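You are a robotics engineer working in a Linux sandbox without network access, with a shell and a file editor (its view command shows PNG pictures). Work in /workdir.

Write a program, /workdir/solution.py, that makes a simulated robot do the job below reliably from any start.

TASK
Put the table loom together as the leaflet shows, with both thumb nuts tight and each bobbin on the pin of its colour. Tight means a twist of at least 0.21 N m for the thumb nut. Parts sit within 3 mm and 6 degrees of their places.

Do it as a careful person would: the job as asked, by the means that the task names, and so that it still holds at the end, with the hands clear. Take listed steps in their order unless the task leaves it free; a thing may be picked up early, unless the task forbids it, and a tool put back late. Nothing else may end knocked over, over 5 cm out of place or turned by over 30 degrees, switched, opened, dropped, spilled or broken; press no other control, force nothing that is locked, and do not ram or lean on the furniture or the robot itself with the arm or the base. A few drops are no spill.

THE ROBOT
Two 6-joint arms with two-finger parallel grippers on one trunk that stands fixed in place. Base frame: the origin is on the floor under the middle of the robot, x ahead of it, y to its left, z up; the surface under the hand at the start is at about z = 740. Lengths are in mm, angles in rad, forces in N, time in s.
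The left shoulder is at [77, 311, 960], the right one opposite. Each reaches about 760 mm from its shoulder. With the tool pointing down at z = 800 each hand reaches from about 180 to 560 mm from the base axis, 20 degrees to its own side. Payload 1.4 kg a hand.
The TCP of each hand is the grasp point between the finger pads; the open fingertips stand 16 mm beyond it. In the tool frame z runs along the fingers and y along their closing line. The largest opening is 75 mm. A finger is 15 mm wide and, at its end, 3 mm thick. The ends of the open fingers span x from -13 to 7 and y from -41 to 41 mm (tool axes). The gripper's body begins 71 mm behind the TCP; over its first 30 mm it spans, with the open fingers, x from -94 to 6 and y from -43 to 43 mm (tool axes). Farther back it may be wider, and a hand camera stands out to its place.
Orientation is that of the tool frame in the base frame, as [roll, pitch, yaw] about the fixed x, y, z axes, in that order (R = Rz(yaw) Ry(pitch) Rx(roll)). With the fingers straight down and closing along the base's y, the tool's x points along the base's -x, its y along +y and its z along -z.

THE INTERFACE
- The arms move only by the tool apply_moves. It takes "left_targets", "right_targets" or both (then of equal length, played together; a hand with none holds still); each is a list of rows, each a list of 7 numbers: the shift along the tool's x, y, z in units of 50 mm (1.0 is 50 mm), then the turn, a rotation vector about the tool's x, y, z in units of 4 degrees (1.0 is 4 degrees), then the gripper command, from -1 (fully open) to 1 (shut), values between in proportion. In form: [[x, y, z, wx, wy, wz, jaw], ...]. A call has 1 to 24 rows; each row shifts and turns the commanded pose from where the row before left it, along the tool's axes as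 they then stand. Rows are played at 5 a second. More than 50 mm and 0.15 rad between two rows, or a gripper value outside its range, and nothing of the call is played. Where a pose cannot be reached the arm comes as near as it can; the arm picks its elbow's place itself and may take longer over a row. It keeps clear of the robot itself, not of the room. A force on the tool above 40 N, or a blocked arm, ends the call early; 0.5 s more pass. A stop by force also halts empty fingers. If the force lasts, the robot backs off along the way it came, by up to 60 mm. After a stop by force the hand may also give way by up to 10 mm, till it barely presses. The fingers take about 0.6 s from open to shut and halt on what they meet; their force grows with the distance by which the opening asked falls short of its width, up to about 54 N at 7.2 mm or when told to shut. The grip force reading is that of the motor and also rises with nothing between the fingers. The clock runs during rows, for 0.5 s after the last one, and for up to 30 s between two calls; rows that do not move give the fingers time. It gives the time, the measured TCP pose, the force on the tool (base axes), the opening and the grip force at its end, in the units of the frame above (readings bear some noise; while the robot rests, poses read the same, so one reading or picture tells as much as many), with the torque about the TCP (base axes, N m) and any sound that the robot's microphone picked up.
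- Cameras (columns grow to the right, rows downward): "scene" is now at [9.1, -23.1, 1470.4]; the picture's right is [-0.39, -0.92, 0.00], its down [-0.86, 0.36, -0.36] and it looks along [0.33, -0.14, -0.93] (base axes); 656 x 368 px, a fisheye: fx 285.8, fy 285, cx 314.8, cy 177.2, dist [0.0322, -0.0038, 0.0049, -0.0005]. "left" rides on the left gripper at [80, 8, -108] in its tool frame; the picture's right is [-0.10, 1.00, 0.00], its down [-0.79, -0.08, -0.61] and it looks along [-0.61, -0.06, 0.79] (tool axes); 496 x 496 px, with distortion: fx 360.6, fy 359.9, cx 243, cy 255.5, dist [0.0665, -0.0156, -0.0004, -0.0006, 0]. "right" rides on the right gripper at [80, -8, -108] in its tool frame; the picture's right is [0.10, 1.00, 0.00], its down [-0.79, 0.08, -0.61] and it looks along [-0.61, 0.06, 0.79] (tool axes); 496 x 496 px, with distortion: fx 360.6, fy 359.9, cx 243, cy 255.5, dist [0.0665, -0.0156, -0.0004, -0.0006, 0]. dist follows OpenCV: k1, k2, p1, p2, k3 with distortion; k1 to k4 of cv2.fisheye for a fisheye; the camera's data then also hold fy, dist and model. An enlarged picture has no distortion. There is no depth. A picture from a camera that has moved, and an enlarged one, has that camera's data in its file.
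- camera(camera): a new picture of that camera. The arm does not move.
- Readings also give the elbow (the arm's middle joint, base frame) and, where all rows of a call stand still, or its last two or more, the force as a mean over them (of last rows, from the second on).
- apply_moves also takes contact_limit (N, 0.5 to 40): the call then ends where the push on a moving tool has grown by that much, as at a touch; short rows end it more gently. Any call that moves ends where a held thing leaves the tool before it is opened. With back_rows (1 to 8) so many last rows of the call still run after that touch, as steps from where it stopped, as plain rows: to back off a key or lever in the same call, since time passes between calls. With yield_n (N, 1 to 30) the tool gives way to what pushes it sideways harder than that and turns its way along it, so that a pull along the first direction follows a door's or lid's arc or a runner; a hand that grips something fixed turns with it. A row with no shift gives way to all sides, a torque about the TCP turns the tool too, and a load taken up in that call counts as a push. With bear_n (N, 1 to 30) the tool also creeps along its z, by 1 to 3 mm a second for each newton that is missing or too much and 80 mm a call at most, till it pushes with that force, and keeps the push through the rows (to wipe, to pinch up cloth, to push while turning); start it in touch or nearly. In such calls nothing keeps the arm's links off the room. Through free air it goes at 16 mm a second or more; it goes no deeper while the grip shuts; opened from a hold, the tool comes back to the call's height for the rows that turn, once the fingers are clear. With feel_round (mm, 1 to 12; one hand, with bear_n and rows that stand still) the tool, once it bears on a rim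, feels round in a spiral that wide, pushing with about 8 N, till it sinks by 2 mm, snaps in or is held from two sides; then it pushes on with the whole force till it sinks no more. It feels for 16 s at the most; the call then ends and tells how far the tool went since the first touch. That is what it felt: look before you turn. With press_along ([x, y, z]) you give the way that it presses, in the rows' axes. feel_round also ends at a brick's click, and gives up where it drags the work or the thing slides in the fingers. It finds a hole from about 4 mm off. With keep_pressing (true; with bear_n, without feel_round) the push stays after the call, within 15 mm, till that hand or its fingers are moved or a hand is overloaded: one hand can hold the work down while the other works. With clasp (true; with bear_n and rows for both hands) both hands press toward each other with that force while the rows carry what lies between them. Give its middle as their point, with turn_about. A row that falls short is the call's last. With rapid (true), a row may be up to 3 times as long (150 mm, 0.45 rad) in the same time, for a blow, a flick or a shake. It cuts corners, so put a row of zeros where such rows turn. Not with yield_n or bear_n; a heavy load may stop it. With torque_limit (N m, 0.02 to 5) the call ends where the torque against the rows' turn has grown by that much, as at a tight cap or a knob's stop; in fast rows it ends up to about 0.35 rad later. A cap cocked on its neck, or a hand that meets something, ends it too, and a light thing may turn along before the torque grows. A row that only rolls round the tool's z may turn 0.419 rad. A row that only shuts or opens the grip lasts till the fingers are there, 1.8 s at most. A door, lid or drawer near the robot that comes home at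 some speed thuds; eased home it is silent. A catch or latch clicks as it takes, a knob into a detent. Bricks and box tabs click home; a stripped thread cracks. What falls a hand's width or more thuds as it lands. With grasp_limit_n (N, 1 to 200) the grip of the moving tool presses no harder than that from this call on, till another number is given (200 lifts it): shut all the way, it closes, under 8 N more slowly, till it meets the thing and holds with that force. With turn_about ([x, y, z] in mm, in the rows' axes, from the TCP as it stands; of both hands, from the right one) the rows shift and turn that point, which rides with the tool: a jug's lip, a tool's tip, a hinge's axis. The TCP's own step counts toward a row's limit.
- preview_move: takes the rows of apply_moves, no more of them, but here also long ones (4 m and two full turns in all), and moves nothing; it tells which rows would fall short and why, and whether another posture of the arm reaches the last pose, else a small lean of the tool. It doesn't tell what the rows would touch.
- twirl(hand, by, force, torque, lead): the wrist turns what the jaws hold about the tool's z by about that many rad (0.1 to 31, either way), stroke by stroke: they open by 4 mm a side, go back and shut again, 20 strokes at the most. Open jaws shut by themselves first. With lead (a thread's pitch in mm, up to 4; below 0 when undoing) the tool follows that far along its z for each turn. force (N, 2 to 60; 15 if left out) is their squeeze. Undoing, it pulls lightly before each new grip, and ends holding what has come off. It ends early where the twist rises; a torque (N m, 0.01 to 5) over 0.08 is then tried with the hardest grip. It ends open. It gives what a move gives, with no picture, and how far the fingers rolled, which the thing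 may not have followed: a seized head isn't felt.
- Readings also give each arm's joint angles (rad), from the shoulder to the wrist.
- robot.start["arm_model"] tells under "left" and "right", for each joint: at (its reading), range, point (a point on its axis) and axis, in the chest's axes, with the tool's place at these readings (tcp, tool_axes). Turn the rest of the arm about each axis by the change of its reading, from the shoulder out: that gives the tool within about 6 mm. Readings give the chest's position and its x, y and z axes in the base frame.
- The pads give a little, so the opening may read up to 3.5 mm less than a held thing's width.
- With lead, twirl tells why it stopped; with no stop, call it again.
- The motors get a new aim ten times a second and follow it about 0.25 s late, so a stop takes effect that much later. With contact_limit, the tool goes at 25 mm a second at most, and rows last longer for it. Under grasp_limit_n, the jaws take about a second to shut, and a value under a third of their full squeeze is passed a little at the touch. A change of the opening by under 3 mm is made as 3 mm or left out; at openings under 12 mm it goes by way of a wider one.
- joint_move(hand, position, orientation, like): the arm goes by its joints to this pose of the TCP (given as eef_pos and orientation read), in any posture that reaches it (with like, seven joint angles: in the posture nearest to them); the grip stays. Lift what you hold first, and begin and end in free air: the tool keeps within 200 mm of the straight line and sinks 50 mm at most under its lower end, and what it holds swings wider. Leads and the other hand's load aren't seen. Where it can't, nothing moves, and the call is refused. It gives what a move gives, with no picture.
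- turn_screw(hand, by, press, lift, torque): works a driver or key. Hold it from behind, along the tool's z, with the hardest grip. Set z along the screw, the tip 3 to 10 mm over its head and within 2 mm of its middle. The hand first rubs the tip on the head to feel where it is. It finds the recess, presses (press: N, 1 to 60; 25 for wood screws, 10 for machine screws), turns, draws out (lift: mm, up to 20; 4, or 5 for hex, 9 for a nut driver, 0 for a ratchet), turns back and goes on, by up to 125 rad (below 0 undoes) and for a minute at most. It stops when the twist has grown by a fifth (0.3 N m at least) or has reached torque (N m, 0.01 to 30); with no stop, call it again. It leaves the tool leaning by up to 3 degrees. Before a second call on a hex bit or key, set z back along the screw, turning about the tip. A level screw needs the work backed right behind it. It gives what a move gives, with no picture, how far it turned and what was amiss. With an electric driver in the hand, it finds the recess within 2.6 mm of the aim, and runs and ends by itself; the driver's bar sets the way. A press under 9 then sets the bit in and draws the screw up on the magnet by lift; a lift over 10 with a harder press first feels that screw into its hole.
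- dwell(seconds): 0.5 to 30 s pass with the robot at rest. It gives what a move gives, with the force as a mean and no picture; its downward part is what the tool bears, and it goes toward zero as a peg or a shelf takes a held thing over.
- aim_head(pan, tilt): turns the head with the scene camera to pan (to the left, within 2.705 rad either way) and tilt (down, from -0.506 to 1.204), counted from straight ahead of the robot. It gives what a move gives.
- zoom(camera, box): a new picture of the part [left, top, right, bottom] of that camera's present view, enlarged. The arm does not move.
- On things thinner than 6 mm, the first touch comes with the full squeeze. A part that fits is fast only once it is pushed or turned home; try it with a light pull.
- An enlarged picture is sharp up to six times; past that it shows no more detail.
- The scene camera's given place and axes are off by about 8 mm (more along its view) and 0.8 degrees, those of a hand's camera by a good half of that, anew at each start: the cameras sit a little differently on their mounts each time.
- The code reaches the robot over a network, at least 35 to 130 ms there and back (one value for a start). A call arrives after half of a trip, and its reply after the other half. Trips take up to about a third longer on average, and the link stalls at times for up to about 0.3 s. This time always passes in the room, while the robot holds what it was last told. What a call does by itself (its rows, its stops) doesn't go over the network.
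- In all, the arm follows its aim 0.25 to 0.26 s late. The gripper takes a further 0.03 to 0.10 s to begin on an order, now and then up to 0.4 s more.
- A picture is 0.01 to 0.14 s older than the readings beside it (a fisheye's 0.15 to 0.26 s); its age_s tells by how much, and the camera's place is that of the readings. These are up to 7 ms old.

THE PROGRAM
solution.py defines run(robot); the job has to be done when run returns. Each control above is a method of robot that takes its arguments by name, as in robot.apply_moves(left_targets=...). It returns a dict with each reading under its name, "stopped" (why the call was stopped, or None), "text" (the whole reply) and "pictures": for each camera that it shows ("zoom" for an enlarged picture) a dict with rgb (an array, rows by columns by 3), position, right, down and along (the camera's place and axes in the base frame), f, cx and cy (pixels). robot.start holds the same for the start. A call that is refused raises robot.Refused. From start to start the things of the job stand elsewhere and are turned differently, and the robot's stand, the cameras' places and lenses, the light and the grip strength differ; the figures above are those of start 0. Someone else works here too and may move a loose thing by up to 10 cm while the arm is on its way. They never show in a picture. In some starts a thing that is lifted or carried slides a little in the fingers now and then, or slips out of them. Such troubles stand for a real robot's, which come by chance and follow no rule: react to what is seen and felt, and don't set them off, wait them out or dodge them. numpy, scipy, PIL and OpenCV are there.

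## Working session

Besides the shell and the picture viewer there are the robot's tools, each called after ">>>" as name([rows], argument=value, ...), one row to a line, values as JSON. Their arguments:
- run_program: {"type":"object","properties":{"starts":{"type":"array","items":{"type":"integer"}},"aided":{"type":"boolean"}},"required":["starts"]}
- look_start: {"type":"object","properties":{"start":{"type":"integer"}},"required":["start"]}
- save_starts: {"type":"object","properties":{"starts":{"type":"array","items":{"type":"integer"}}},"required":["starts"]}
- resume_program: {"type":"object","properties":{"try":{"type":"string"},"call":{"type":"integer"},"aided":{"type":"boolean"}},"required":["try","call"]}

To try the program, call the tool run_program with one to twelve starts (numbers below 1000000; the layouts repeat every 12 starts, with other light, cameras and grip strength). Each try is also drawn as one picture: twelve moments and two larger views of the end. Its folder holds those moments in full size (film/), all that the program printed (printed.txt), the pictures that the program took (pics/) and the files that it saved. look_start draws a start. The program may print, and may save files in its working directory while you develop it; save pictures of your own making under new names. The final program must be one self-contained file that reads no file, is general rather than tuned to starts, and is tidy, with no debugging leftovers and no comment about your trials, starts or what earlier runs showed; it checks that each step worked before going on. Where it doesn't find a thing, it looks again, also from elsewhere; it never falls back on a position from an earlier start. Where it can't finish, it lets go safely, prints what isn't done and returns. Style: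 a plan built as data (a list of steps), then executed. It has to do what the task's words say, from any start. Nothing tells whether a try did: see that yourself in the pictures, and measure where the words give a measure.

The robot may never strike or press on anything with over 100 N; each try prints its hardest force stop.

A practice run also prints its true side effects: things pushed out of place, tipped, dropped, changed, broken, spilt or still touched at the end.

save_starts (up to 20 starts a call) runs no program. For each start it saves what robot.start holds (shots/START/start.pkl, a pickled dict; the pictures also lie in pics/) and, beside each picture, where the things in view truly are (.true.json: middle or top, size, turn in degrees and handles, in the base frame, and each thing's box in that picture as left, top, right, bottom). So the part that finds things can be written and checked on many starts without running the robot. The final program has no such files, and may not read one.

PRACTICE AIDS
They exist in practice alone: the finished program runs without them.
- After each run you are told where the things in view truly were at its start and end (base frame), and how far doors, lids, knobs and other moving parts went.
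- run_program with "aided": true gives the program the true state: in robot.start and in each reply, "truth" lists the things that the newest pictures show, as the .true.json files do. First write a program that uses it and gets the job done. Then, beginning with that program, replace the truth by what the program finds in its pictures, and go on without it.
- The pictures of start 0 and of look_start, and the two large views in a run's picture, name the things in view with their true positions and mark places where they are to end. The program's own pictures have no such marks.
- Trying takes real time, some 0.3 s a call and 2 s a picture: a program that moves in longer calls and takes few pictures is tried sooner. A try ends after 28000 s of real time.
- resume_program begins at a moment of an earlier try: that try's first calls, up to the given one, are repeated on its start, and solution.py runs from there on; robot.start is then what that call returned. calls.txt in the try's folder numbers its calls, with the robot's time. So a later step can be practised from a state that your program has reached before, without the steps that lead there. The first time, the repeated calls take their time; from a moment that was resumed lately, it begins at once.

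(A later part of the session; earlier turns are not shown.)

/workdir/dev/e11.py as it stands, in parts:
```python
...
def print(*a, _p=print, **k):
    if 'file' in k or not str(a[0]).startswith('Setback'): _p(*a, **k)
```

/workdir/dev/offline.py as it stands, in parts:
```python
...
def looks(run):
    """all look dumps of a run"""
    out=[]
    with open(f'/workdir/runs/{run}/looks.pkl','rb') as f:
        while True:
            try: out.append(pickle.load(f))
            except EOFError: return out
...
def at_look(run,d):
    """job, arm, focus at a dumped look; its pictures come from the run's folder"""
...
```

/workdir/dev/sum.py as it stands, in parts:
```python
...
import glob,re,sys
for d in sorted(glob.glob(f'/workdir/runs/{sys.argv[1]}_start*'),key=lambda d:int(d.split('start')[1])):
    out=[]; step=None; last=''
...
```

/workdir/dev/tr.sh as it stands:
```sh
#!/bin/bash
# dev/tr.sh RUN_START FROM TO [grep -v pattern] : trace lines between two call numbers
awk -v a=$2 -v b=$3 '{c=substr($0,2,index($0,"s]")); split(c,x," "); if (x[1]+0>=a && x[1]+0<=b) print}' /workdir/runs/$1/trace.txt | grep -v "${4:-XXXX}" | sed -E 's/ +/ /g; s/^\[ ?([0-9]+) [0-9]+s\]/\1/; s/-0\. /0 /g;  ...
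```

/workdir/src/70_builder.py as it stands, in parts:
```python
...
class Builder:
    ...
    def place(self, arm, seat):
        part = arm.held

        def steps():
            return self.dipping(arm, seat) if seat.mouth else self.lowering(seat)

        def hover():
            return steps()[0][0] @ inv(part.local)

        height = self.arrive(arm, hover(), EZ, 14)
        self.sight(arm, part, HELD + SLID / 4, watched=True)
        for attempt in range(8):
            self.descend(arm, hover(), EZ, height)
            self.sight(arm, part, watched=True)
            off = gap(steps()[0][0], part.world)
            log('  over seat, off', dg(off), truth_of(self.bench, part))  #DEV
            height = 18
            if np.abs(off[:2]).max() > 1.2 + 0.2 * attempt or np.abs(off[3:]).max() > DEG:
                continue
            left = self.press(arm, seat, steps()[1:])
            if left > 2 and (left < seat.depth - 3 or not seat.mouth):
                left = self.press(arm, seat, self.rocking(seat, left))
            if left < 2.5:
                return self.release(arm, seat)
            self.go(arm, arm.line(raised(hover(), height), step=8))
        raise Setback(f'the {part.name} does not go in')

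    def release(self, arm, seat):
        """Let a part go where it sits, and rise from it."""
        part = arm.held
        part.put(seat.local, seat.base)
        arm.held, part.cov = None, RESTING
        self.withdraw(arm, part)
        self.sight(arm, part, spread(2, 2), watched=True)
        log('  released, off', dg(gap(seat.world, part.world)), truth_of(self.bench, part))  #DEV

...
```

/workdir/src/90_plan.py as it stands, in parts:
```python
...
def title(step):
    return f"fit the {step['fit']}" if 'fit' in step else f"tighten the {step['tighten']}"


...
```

```bash
cd /workdir
cat > dev/stat.py <<'E'
"""python3 dev/stat.py RUN : attempts per step, look retries"""
import glob,re,sys,collections
A=collections.defaultdict(list)
for d in sorted(glob.glob(f'/workdir/runs/{sys.argv[1]}_start*')):
    k=d.split('start')[1]; step=None; c=collections.defaultdict(collections.Counter); last=None
    for l in open(d+'/trace.txt'):
        m=re.match(r'\[\s*(\d+)\s+(\d+)s\] (.*)',l)
        if not m: continue
        call,_,r=m.groups()
        if r.startswith('STEP'): step=r[5:].replace('fit the ','').replace('tighten the ','T:')
        for key,pat in (('g','at grip'),('o','over seat'),('p','pressed'),('r','released')):
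            if pat in r: c[step][key]+=1
        if ' look ' in r:
            if call==last: c[step]['x']+=1
            last=call
    for s,n in c.items(): A[s].append(f"{k}:{n['g']}{n['o']}{n['p']}{n['r']}"+(f"x{n['x']}" if n['x'] else ''))
print('start: at-grip, over-seat, pressed, released, x extra fits')
for s,v in A.items(): print(f'{str(s):14}',' '.join(v))
E
python3 dev/stat.py 029; dev/tr.sh 029_start41 72 100 "calibrate\| lag " 170
```

```text
start: at-grip, over-seat, pressed, released, x extra fits
right side     36:1111 37:1111 38:1111 39:1211x3 41:2111 42:1111 43:1211x1 44:1211 45:1111 46:1111 47:1111
left side      36:1311 37:1111 38:1111 39:1111 41:2111x1 42:1211 43:1111 44:1111 45:1111 46:1111 47:1111
heddle         36:1411x3 37:1111 38:1111x2 39:1211 41:1111 42:1111 43:1311 44:1111 45:1111x2 46:1111x1 47:1311
warp roller    36:1211 37:1111 38:1121 39:1111 41:1111 42:1111 43:1211 44:1111 45:1111 46:2111 47:1121
kilim roller   36:1111 37:1111 38:2111 39:1311 41:1111 42:1111 43:1211 44:1111 45:1111 46:1111 47:1111
right rail     36:1111x2 37:1111 38:1111 39:1111x2 41:1111 42:1111 43:1211 44:2111 45:1211 46:1121 47:1111
left rail      36:1111 37:1211 38:1111 39:1211 41:1111 42:1411 43:1111x2 44:1111 45:1111 46:1211 47:1311
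right nut      36:1311 37:1231 38:1111 39:1311 41:1111 42:1111 43:1211 44:1111 45:1111x1 46:1111 47:1111
T:right nut    36:1000 37:5000x9 38:2000x10 39:1000 41:2000 42:1000 43:1000 44:4000 45:1000 46:2000 47:1000
left nut       36:1311 37:1111x1 38:1111 39:1111 41:1121 42:1111 43:1111 44:1311 45:1731 46:2111 47:1321
T:left nut     36:1000 37:2000 38:2000x5 39:4000x3 41:1000x2 42:1000 43:1000x1 44:1000 45:2000x5 46:1000 47:1000
yellow bobbin  36:1111 37:1111 39:1121 41:1111 42:1111 43:1211 44:1111 46:2211 47:1111
blue bobbin    36:1111 37:1111 39:2111 41:1211 42:1111 43:1121x3 44:1111x1 46:1111 47:1111
red bobbin     36:1111 37:1111 39:1121 41:1111x1 42:1111 43:1111 44:1111 46:2211 47:1111
comb           36:1111 37:1111 39:1111x1 41:1111 42:1111x1 43:1111 44:1111 46:1121x2 47:1111
72 p021 look left hand [ 0 -0.1 -0.1 0 0 0 ] rest [ 0.8 814.9] grades 0.72 !roller 0.35/20
73 p022 look right hand [-0.1 0.2 -0.5 0 0.1 0 ] rest [ 0.8 867.2] grades 0.72
73 saved state 73
73 STEP fit the left side
73 direct 1.2
73 leg 1.2 left pick [525 236 811.] lean 60 az 4 tiltY 0 spare 249 room 0.74 put [586 -45 815.] lean 60 az -0 tiltY 0 spare 64 room 0.93 grip [-25.3 0 66.8]
76 p023 look left hand [ 1.4 0 0.7 -0.1 -0.3 0 ] rest [ 0.9 79.5] side [-0.1 0 0 0 0 0 ] [ 0.9 160.8] grades 0.86 0.84
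78 p024 look left hand [-0.1 -0.2 0.2 0 0 0 ] rest [ 1 93.] side [ 0.1 0.1 0 0 0 0.1] [ 0.9 170 ] grades 0.96 0.76
78 at grip, off [-1.4 -0.6 0.9 -0.1 -0.1 -0.1]
79 width 15.6 of 16.0
81 p025 look left hand [-0.3 -0.3 -0.4 0 0.1 0 ] rest [ 0.9 88.5] side [ 0.2 0 -0.1 -0.7 -0.6 0 ] [ 0.5 153 ] grades 0.84 0.36
81 p026 look left hand [-0.3 -0.3 -0.4 0 0.1 0 ] rest [ 0.9 90 ] side [ 3.2 0.1 0.4 -0.2 -4.1 -0.2] [ 0.8 140 ] grades 0.84 0.52
82 STOPPED left: stopped in row 1 (left hand): the held thing left the tool; the commanded pose is now the measured one F [-0.6 0.1 -1.3]
82 SETBACK stopped in row 1 (left hand): the held thing left the tool; the commanded pose is now the measured one
93 p027 survey boa 0.91 sid 0.91 hed 0.96 rol 0.93 rol 0.88 rai 0.99 rai 0.80 com 0.84 bob 0.86 bob 0.78 bob 0.83 nut 0.94 nut 0.96 head [-0.1 0 0 0 0 0 ]
94 p028 look left hand [ 0 -0.1 -0.3 0 0 -0.1] rest [ 0.8 717.2] grades 0.72
95 p029 look right hand [ 0.3 -0.1 0.3 0 -0.1 0 ] rest [ 0.8 778.9] grades 0.74
99 p030 examine side 0.80/834 at [550.1 237.3 797.5] lean 0 moved [ -7.9 1.9 -34 0.1 5.8 -0.4] overlap False truth-est [-1.1 -0.3 -0.5]* tilt 0
99 saved state 99
99 STEP fit the left side
99 direct 1.2
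99 leg 1.2 left pick [525 236 811.] lean 60 az 4 tiltY 0 spare 249 room 0.74 put [585 -45 815.] lean 60 az -0 tiltY 0 spare 64 room 0.93 grip [-25.3 0 66.8]
```

```bash
cd /workdir && ls && wc -l src/* && cat build.py && cat src/10_geom.py src/20_shape.py src/25_parts.py
```

```text
build.py
dev
pics
runs
shots
solution.py
src
start0
   109 src/10_geom.py
   138 src/20_shape.py
   135 src/25_parts.py
   313 src/30_vision.py
   103 src/35_search.py
   223 src/40_kinematics.py
    98 src/45_grips.py
   216 src/50_arm.py
   140 src/60_bench.py
   179 src/65_survey.py
   364 src/70_builder.py
    94 src/75_nuts.py
   130 src/90_plan.py
  2242 total
"""python3 build.py [final | dev [experiment file]]"""
import glob, sys
text = ''.join(open(f).read() for f in sorted(glob.glob('/workdir/src/*.py')))
if sys.argv[1] == 'final':
    text = ''.join(l for l in text.splitlines(True) if not l.rstrip().endswith('#DEV'))
else:
    text += open('/workdir/dev/hooks.py').read() + ''.join(open(f).read() for f in sys.argv[2:])
compile(text, 'solution.py', 'exec')
open('/workdir/solution.py', 'w').write(text)
import itertools

import cv2
import numpy as np
from scipy.linalg import block_diag
from scipy.spatial import ConvexHull
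from scipy.spatial.transform import Rotation

# ---------------------------------------------------------------------------
# Rigid motions (mm and rad)
# ---------------------------------------------------------------------------

DEG = np.pi / 180
EX, EY, EZ = np.eye(3)


def unit(v):
    v = np.asarray(v, float)
    return v / np.maximum(np.linalg.norm(v, axis=-1, keepdims=True), 1e-12)


def skew(v):
    return np.array([[0, -v[2], v[1]], [v[2], 0, -v[0]], [-v[1], v[0], 0.0]])


def rot(w):
    """The matrix of a rotation vector."""
    angle = np.linalg.norm(w)
    if angle < 1e-12:
        return np.eye(3)
    k = skew(np.asarray(w) / angle)
    return np.eye(3) + np.sin(angle) * k + (1 - np.cos(angle)) * k @ k


def rotvec(r):
    """The rotation vector of a matrix."""
    v = np.array([r[2, 1] - r[1, 2], r[0, 2] - r[2, 0], r[1, 0] - r[0, 1]]) / 2
    sin, cos = np.linalg.norm(v), (np.trace(r) - 1) / 2
    if cos < -0.9:
        return Rotation.from_matrix(r).as_rotvec()
    return v * (np.arctan2(sin, cos) / sin) if sin > 1e-12 else v


def pose(p=(0, 0, 0), r=None):
    m = np.eye(4)
    m[:3, 3] = p
    if r is not None:
        m[:3, :3] = r
    return m


def flat(x, y, z, yaw=0.0):
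    """An upright pose."""
    return pose((x, y, z), rot(EZ * yaw))


def inv(m):
    return pose(-m[:3, :3].T @ m[:3, 3], m[:3, :3].T)


def apply(m, points):
    return np.asarray(points, float) @ m[:3, :3].T + m[:3, 3]


def nudge(m, step):
    """A pose shifted by step[:3] and turned by step[3:] about its own origin, in its parent's axes."""
    return pose(m[:3, 3] + step[:3], rot(step[3:]) @ m[:3, :3])


def gap(a, b):
    """The step that nudges pose a to pose b."""
    return np.r_[b[:3, 3] - a[:3, 3], rotvec(b[:3, :3] @ a[:3, :3].T)]


def distance(a, b):
    """How far two poses are apart, for a thing of the hand's size."""
    return np.linalg.norm(gap(a, b) * (1, 1, 1, 150, 150, 150))


def shifted(m, shift):
    return pose(m[:3, 3] + shift, m[:3, :3])


def raised(m, height):
    return shifted(m, EZ * height)


def turned(m, centre, w):
    """A pose turned by the rotation vector w about a point."""
    r = rot(w)
    return pose(centre + r @ (m[:3, 3] - centre), r @ m[:3, :3])


def heading(m):
    return np.arctan2(m[1, 0], m[0, 0])


def lean_of(m):
    """The angle between a pose's z axis and the vertical."""
    return np.arccos(np.clip(m[2, 2], -1, 1))


def wrap(angle, period=2 * np.pi):
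    return (angle + period / 2) % period - period / 2


def spread(shift, turn):
    """A pose covariance from standard deviations in mm and degrees."""
    return np.diag(np.r_[np.ones(3) * shift, np.ones(3) * np.asarray(turn) * DEG] ** 2)


# ---------------------------------------------------------------------------
# Shapes: edges to look for in pictures, and convex solids that hide and collide
# ---------------------------------------------------------------------------

class Shape:
    SPACING = 1.0

    def __init__(self):
        self.edges = []     # rows of: point, tangent, two face normals, way to the darker side, weight, rounding
        self.tubes = []     # rows of: point on the axis, axis, radius, slope, weight
        self.solids = []    # rows of planes: normal, offset
        self.pieces = []    # the corners of each solid
        self.paint = []     # points that show its colour

    def line(self, a, b, n1, n2=None, dark=(0, 0, 0), weight=1.0, trim=1.0, rounding=0.0):
        a, b = np.array(a, float), np.array(b, float)
        length = np.linalg.norm(b - a)
        along = (b - a) / length
        trim = min(trim, length / 3)
        for s in np.linspace(trim, length - trim, max(1, round((length - 2 * trim) / self.SPACING) + 1)):
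            self.edges.append([*(a + s * along), *along, *n1, *(n1 if n2 is None else n2), *dark, weight, rounding])

    def ring(self, centre, axis, radius, n1, n2=None, dark=0, weight=1.0):
        """A circle; its face normals are given as (outward, along the axis), its darker side as outward."""
        u = unit(np.cross(axis, EX if abs(axis[0]) < 0.9 else EY))
        v = np.cross(axis, u)
        n2 = n1 if n2 is None else n2
        for a in np.linspace(0, 2 * np.pi, round(2 * np.pi * radius / self.SPACING), endpoint=False):
            out = u * np.cos(a) + v * np.sin(a)
            self.edges.append([*(centre + radius * out), *np.cross(axis, out), *(n1[0] * out + n1[1] * axis),
                               *(n2[0] * out + n2[1] * axis), *(dark * out), weight, 0])

    def band(self, axis, heights, radius):
        """Circles of points that show the colour."""
        out = unit(np.cross(axis, EY)) * radius
        self.paint += [h * axis + rot(axis * a) @ out for h in heights for a in np.arange(16) * np.pi / 8]

    def solid(self, points):
        points = np.array(points, float)
        planes = ConvexHull(points).equations
        planes = planes[np.unique(planes.round(4), axis=0, return_index=True)[1]]
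        self.solids.append(planes)
        self.pieces.append(points)

    def block(self, xs, ys, zs):
        self.solid(list(itertools.product(xs, ys, zs)))

    def prism(self, outline, half, skip=(), rounding=0.9):
        """The edges of an anticlockwise outline in (x, z), drawn out from y = -half to half."""
        points = np.array([(x, 0, z) for x, z in outline], float)
        normals = unit(np.cross(np.roll(points, -1, 0) - points, -EY))
        for i, (a, b) in enumerate(zip(points, np.roll(points, -1, 0))):
            if i not in skip:
                for side in (-1, 1):
                    self.line(a + side * half * EY, b + side * half * EY, normals[i], side * EY, rounding=rounding)
            if i not in skip and (i - 1) % len(points) not in skip:
                outer = normals[i - 1] @ (b - a) < 0
                self.line(a - half * EY, a + half * EY, normals[i - 1], normals[i], rounding=rounding * outer)

    def pocket(self, x, y, z, half_x, half_y):
        """The rim of a dark rectangular hole in a top face."""
        for side in (-1, 1):
            self.line((x - half_x, y + side * half_y, z), (x + half_x, y + side * half_y, z), EZ, dark=-side * EY)
            self.line((x + side * half_x, y - half_y, z), (x + side * half_x, y + half_y, z), EZ, dark=-side * EX)

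    def lathe(self, origin, axis, profile, rings=(), bare=(), weight=1.0):
        """A turned part from (height, radius) pairs; rings names the corners that show as edges."""
        origin = np.array(origin, float)
        points = np.array([(profile[0][0], 0), *profile, (profile[-1][0], 0)], float)
        steps = np.diff(points, axis=0)
        normals = unit(steps * (1, -1))
        for i in rings:
            self.ring(origin + profile[i][0] * axis, axis, profile[i][1], normals[i], normals[i + 1], weight=weight)
        u = unit(np.cross(axis, EX if abs(axis[0]) < 0.9 else EY))
        round_ = [rot(axis * a) @ u for a in np.arange(12) * np.pi / 6]
        for i, ((h0, r0), (h1, r1)) in enumerate(zip(profile, profile[1:])):
            if h1 - h0 < 0.5:
                continue
            self.solid([origin + h * axis + r * out for h, r in ((h0, r0), (h1, r1)) for out in round_])
            slope = (r1 - r0) / (h1 - h0)
            for h in np.arange(h0 + 0.7, h1 - 0.6, self.SPACING) if i not in bare else ():
                self.tubes.append([*(origin + h * axis), *axis, r0 + slope * (h - h0), slope, weight])

    def finish(self):
        self.edges = np.array(self.edges, float).reshape(-1, 17)
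        self.tubes = np.array(self.tubes, float).reshape(-1, 9)
        most = max(len(s) for s in self.solids)
        self.solids = np.array([np.vstack([s, np.repeat(s[:1], most - len(s), 0)]) for s in self.solids])
        self.corners = np.vstack(self.pieces)
        self.low, self.high = self.corners.min(0), self.corners.max(0)
        self.middle = (self.low + self.high) / 2
        self.radius = np.linalg.norm(self.corners - self.middle, axis=1).max()
        return self

    def outline(self, eye):
        """Points, tangents, darker sides and weights of the edges that face an eye."""
        points, tangents, first, second, dark, weight, rounding = np.split(self.edges, [3, 6, 9, 12, 15, 16], axis=1)
        sight = unit(eye - points)
        facing = np.array([(sight * first).sum(1), (sight * second).sum(1)])
        rim = unit(np.cross(tangents, sight))
        rim *= np.sign((rim * (first + second)).sum(1, keepdims=True))
        out = np.where(facing.min(0)[:, None] > 0.1, unit(first + second), rim)
        found = [np.hstack([points + rounding * (out - first - second), tangents, dark, weight])[facing.max(0) > 0.06]]
        if len(self.tubes):
            centre, axis, radius, slope, weight = np.split(self.tubes, [3, 6, 7, 8], axis=1)
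            height = ((eye - centre) * axis).sum(1, keepdims=True)
            across = eye - centre - height * axis
            cos = (radius + slope * height) / np.maximum(np.linalg.norm(across, axis=1, keepdims=True), 1e-6)
            sin = np.sqrt(np.maximum(1 - cos ** 2, 0))
            for side in (-1, 1):
                out = cos * unit(across) + side * sin * np.cross(axis, unit(across))
                rows = np.hstack([centre + radius * out, unit(axis + slope * out), 0 * out, weight])
                found.append(rows[np.abs(cos[:, 0]) < 0.9])
        return np.split(np.vstack(found), [3, 6, 9], axis=1)

    def hides(self, eye, points, grow):
        """Which points are hidden from an eye by the solids, grown by a margin."""
        rays = points - eye
        length = np.linalg.norm(rays, axis=1)
        nearest = np.clip(rays @ (self.middle - eye) / length ** 2, 0, 1)
        near = np.linalg.norm(eye + nearest[:, None] * rays - self.middle, axis=1) < self.radius + max(grow, 0)
        hidden = np.zeros(len(points), bool)
        if near.any():
            normals = self.solids[..., :3]
            start = (normals @ eye + self.solids[..., 3] - grow)[..., None]
            rate = normals @ rays[near].T
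            rate[np.abs(rate) < 1e-9] = 1e-9
            cross = -start / rate
            enter = np.where(rate < 0, cross, 0).max(1).clip(0)
            leave = np.where(rate > 0, cross, 1).min(1).clip(max=1)
            hidden[near] = (enter < leave).any(0)
        return hidden

    def distance(self, points):
        """A lower bound of each point's distance from the solids; below zero inside."""
        return (self.solids[..., :3] @ points.T + self.solids[..., 3:]).max(1).min(0)


# The loom's measures. Each part's origin is the middle of its underside, a roller's its centre.
TABLE_Z = 740.0
TRAY_FLOOR = 3.6
BOARD_TOP = 22.0
FRAME_X, SIDE_Y = 25.0, 75.0
TENON = 14.0
SIDE_TOP, STUD_TOP = 84.0, 106.0
RAIL_HEIGHT = 12.0
NOTCH_X, NOTCH_DEPTH, AXLE = 60.0, 19.0, 6.0
PIN_X, PIN_YS, PIN_TOP = -100.0, (78.0, 36.0, -6.0), 52.0
COMB_Y = -64.0
FLOORS = {'tray': TRAY_FLOOR, 'board': BOARD_TOP}


def board_shape():
    s = Shape()
    s.prism([(-125, 0), (125, 0), (125, BOARD_TOP), (-125, BOARD_TOP)], 100, skip=(0,))
    for side in (-1, 1):
        s.line((side * 125, -100, 0), (side * 125, 100, 0), side * EX, weight=0.3)
        s.line((-125, side * 100, 0), (125, side * 100, 0), side * EY, weight=0.3)
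        for end in (-1, 1):
            s.pocket(FRAME_X + end * 50, side * SIDE_Y, BOARD_TOP, 15.4, 8.3)
    s.block((-125, 125), (-100, 100), (0, BOARD_TOP))
    s.pocket(FRAME_X, 0, BOARD_TOP, 5.3, 60.3)
    s.pocket(PIN_X, COMB_Y, BOARD_TOP, 6.3, 22.4)
    for y in PIN_YS:
        s.ring(np.array([PIN_X, y, BOARD_TOP + 0.2]), EZ, 18, (0, 1))
        s.lathe((PIN_X, y, 0), EZ, [(BOARD_TOP, 3), (PIN_TOP - 1.5, 3), (PIN_TOP, 1.5)], bare=(1,), weight=0.6)
    return s.finish()


def side_shape():
    s = Shape()
    floor = SIDE_TOP - NOTCH_DEPTH
    half = [(35, TENON), (35, 0), (65, 0), (65, TENON), (85, TENON), (85, SIDE_TOP), (68.2, SIDE_TOP), (68.2, floor),
            (51.8, floor), (51.8, SIDE_TOP)]
    s.prism(half + [(-x, z) for x, z in half[::-1]], 8)
    s.block((-85, 85), (-8, 8), (TENON, floor))
    s.block((-51.8, 51.8), (-8, 8), (TENON, SIDE_TOP))
    s.lathe((0, 0, 0), EZ, [(SIDE_TOP, 3), (STUD_TOP - 1.5, 3), (STUD_TOP, 1.5)], bare=(1,), weight=0.6)
    for end in (-1, 1):
        s.block((end * 68.2, end * 85), (-8, 8), (TENON, SIDE_TOP))
        s.block((end * 35, end * 65), (-8, 8), (0, TENON + 1))
        s.lathe((end * 34, 0, 0), EZ, [(SIDE_TOP, 3), (SIDE_TOP + 7, 3), (SIDE_TOP + 8, 2)], rings=(0,), bare=(1,))
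    return s.finish()


def rail_shape():
    s = Shape()
    s.prism([(-85, 0), (85, 0), (85, RAIL_HEIGHT), (-85, RAIL_HEIGHT)], 9)
    s.block((-85, 85), (-9, 9), (0, RAIL_HEIGHT))
    for x, (z, facing) in itertools.product((-34, 0, 34), ((0, -1), (RAIL_HEIGHT, 1))):
        s.ring(np.array([x, 0, z]), EZ, 3.3, (0, facing), dark=-1, weight=2.5)
    return s.finish()


def heddle_shape():
    s = Shape()
    s.prism([(-60, 0), (60, 0), (60, 118), (-60, 118)], 5)
    s.block((-60, 60), (-5, 5), (0, 118))
    window = [(-51, 26.3), (51, 26.3), (51, 100.3), (-51, 100.3)]
    for side, (a, b) in itertools.product((-1, 1), zip(window, np.roll(window, 1, 0))):
        s.line((a[0], side * 5, a[1]), (b[0], side * 5, b[1]), side * EY, weight=0.3)
    return s.finish()


def roller_shape():
    s = Shape()
    half = [(64, 16.3), (64, AXLE), (86, AXLE), (86, 11.7), (96, 11.7), (99, 9)]
    s.lathe((0, 0, 0), EX, [(-h, r) for h, r in half[::-1]] + half, rings=(0, 2, 3, 4, 5, 6, 7, 8, 9, 11))
    for end in (-1, 1):
        s.ring(EX * end * 55, EX, 16.3, (1, 0))
    s.band(EX, (-41, -37, -33, 33, 37, 41), 16.3)
    return s.finish()


def bobbin_shape():
    s = Shape()
    s.lathe((0, 0, 0), EZ, [(0, 14.1), (4.2, 14.1), (4.2, 13.5), (41, 13.5), (41, 14.1), (45, 14.1)], rings=(0, 4, 5))
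    for z, facing in ((0, -1), (45, 1)):
        s.ring(EZ * z, EZ, 4.5, (0, facing), dark=-1, weight=0.5)
    s.band(EZ, (12, 19, 26, 33), 13.5)
    return s.finish()


def nut_shape():
    s = Shape()
    s.lathe((0, 0, 0), EZ, [(0, 9), (5, 9), (5, 14.1), (15, 14.1)], rings=(0, 2, 3))
    for z, facing in ((0, -1), (15, 1)):
        s.ring(EZ * z, EZ, 3.0, (0, facing), dark=-1)
    return s.finish()


def comb_shape():
    s = Shape()
    s.prism([(-22, 0), (22, 0), (22, 36), (-22, 36)], 6)
    s.block((-22, 22), (-6, 6), (0, 36))
    s.lathe((0, 0, 0), EZ, [(36, 6), (52, 8.8), (84, 9.9), (92, 6.1)], rings=(3,))
    return s.finish()


def disc_shape():
    s = Shape()
    s.block((-1, 1), (-1, 1), (-2, -1))
    s.band(EZ, (0.5,), 12)
    return s.finish()


def leaflet_shape():
    """The room that is left to the leaflet, behind the board."""
    s = Shape()
    s.block((152, 220), (-185, 185), (0, 260))
    return s.finish()


def tray_shape():
    s = Shape()
    for side in (-1, 1):
        s.block((side * 120, side * 125), (-130, 130), (0, 14))
        s.block((-125, 125), (side * 125, side * 130), (0, 14))
    s.block((-125, 125), (-130, 130), (0, TRAY_FLOOR))
    return s.finish()


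SHAPES = {'board': board_shape(), 'side': side_shape(), 'rail': rail_shape(), 'heddle': heddle_shape(),
          'roller': roller_shape(), 'bobbin': bobbin_shape(), 'nut': nut_shape(), 'comb': comb_shape(),
          'disc': disc_shape(), 'leaflet': leaflet_shape(), 'tray': tray_shape()}

# How many there are of each part, and how it can lie: its roll, and the period of its yaw then, in degrees.
STOCK = {'side': 2, 'heddle': 1, 'roller': 2, 'rail': 2, 'comb': 1, 'bobbin': 3, 'nut': 2}
LIES = {'board': {0: 360}, 'side': {0: 180, 90: 360}, 'heddle': {0: 180, 90: 360}, 'roller': {0: 180},
        'rail': {0: 180, 90: 180}, 'comb': {0: 180, 90: 360}, 'bobbin': {0: 0, 90: 180},
        'nut': {0: 0, 180: 0, 90: 360}}
```

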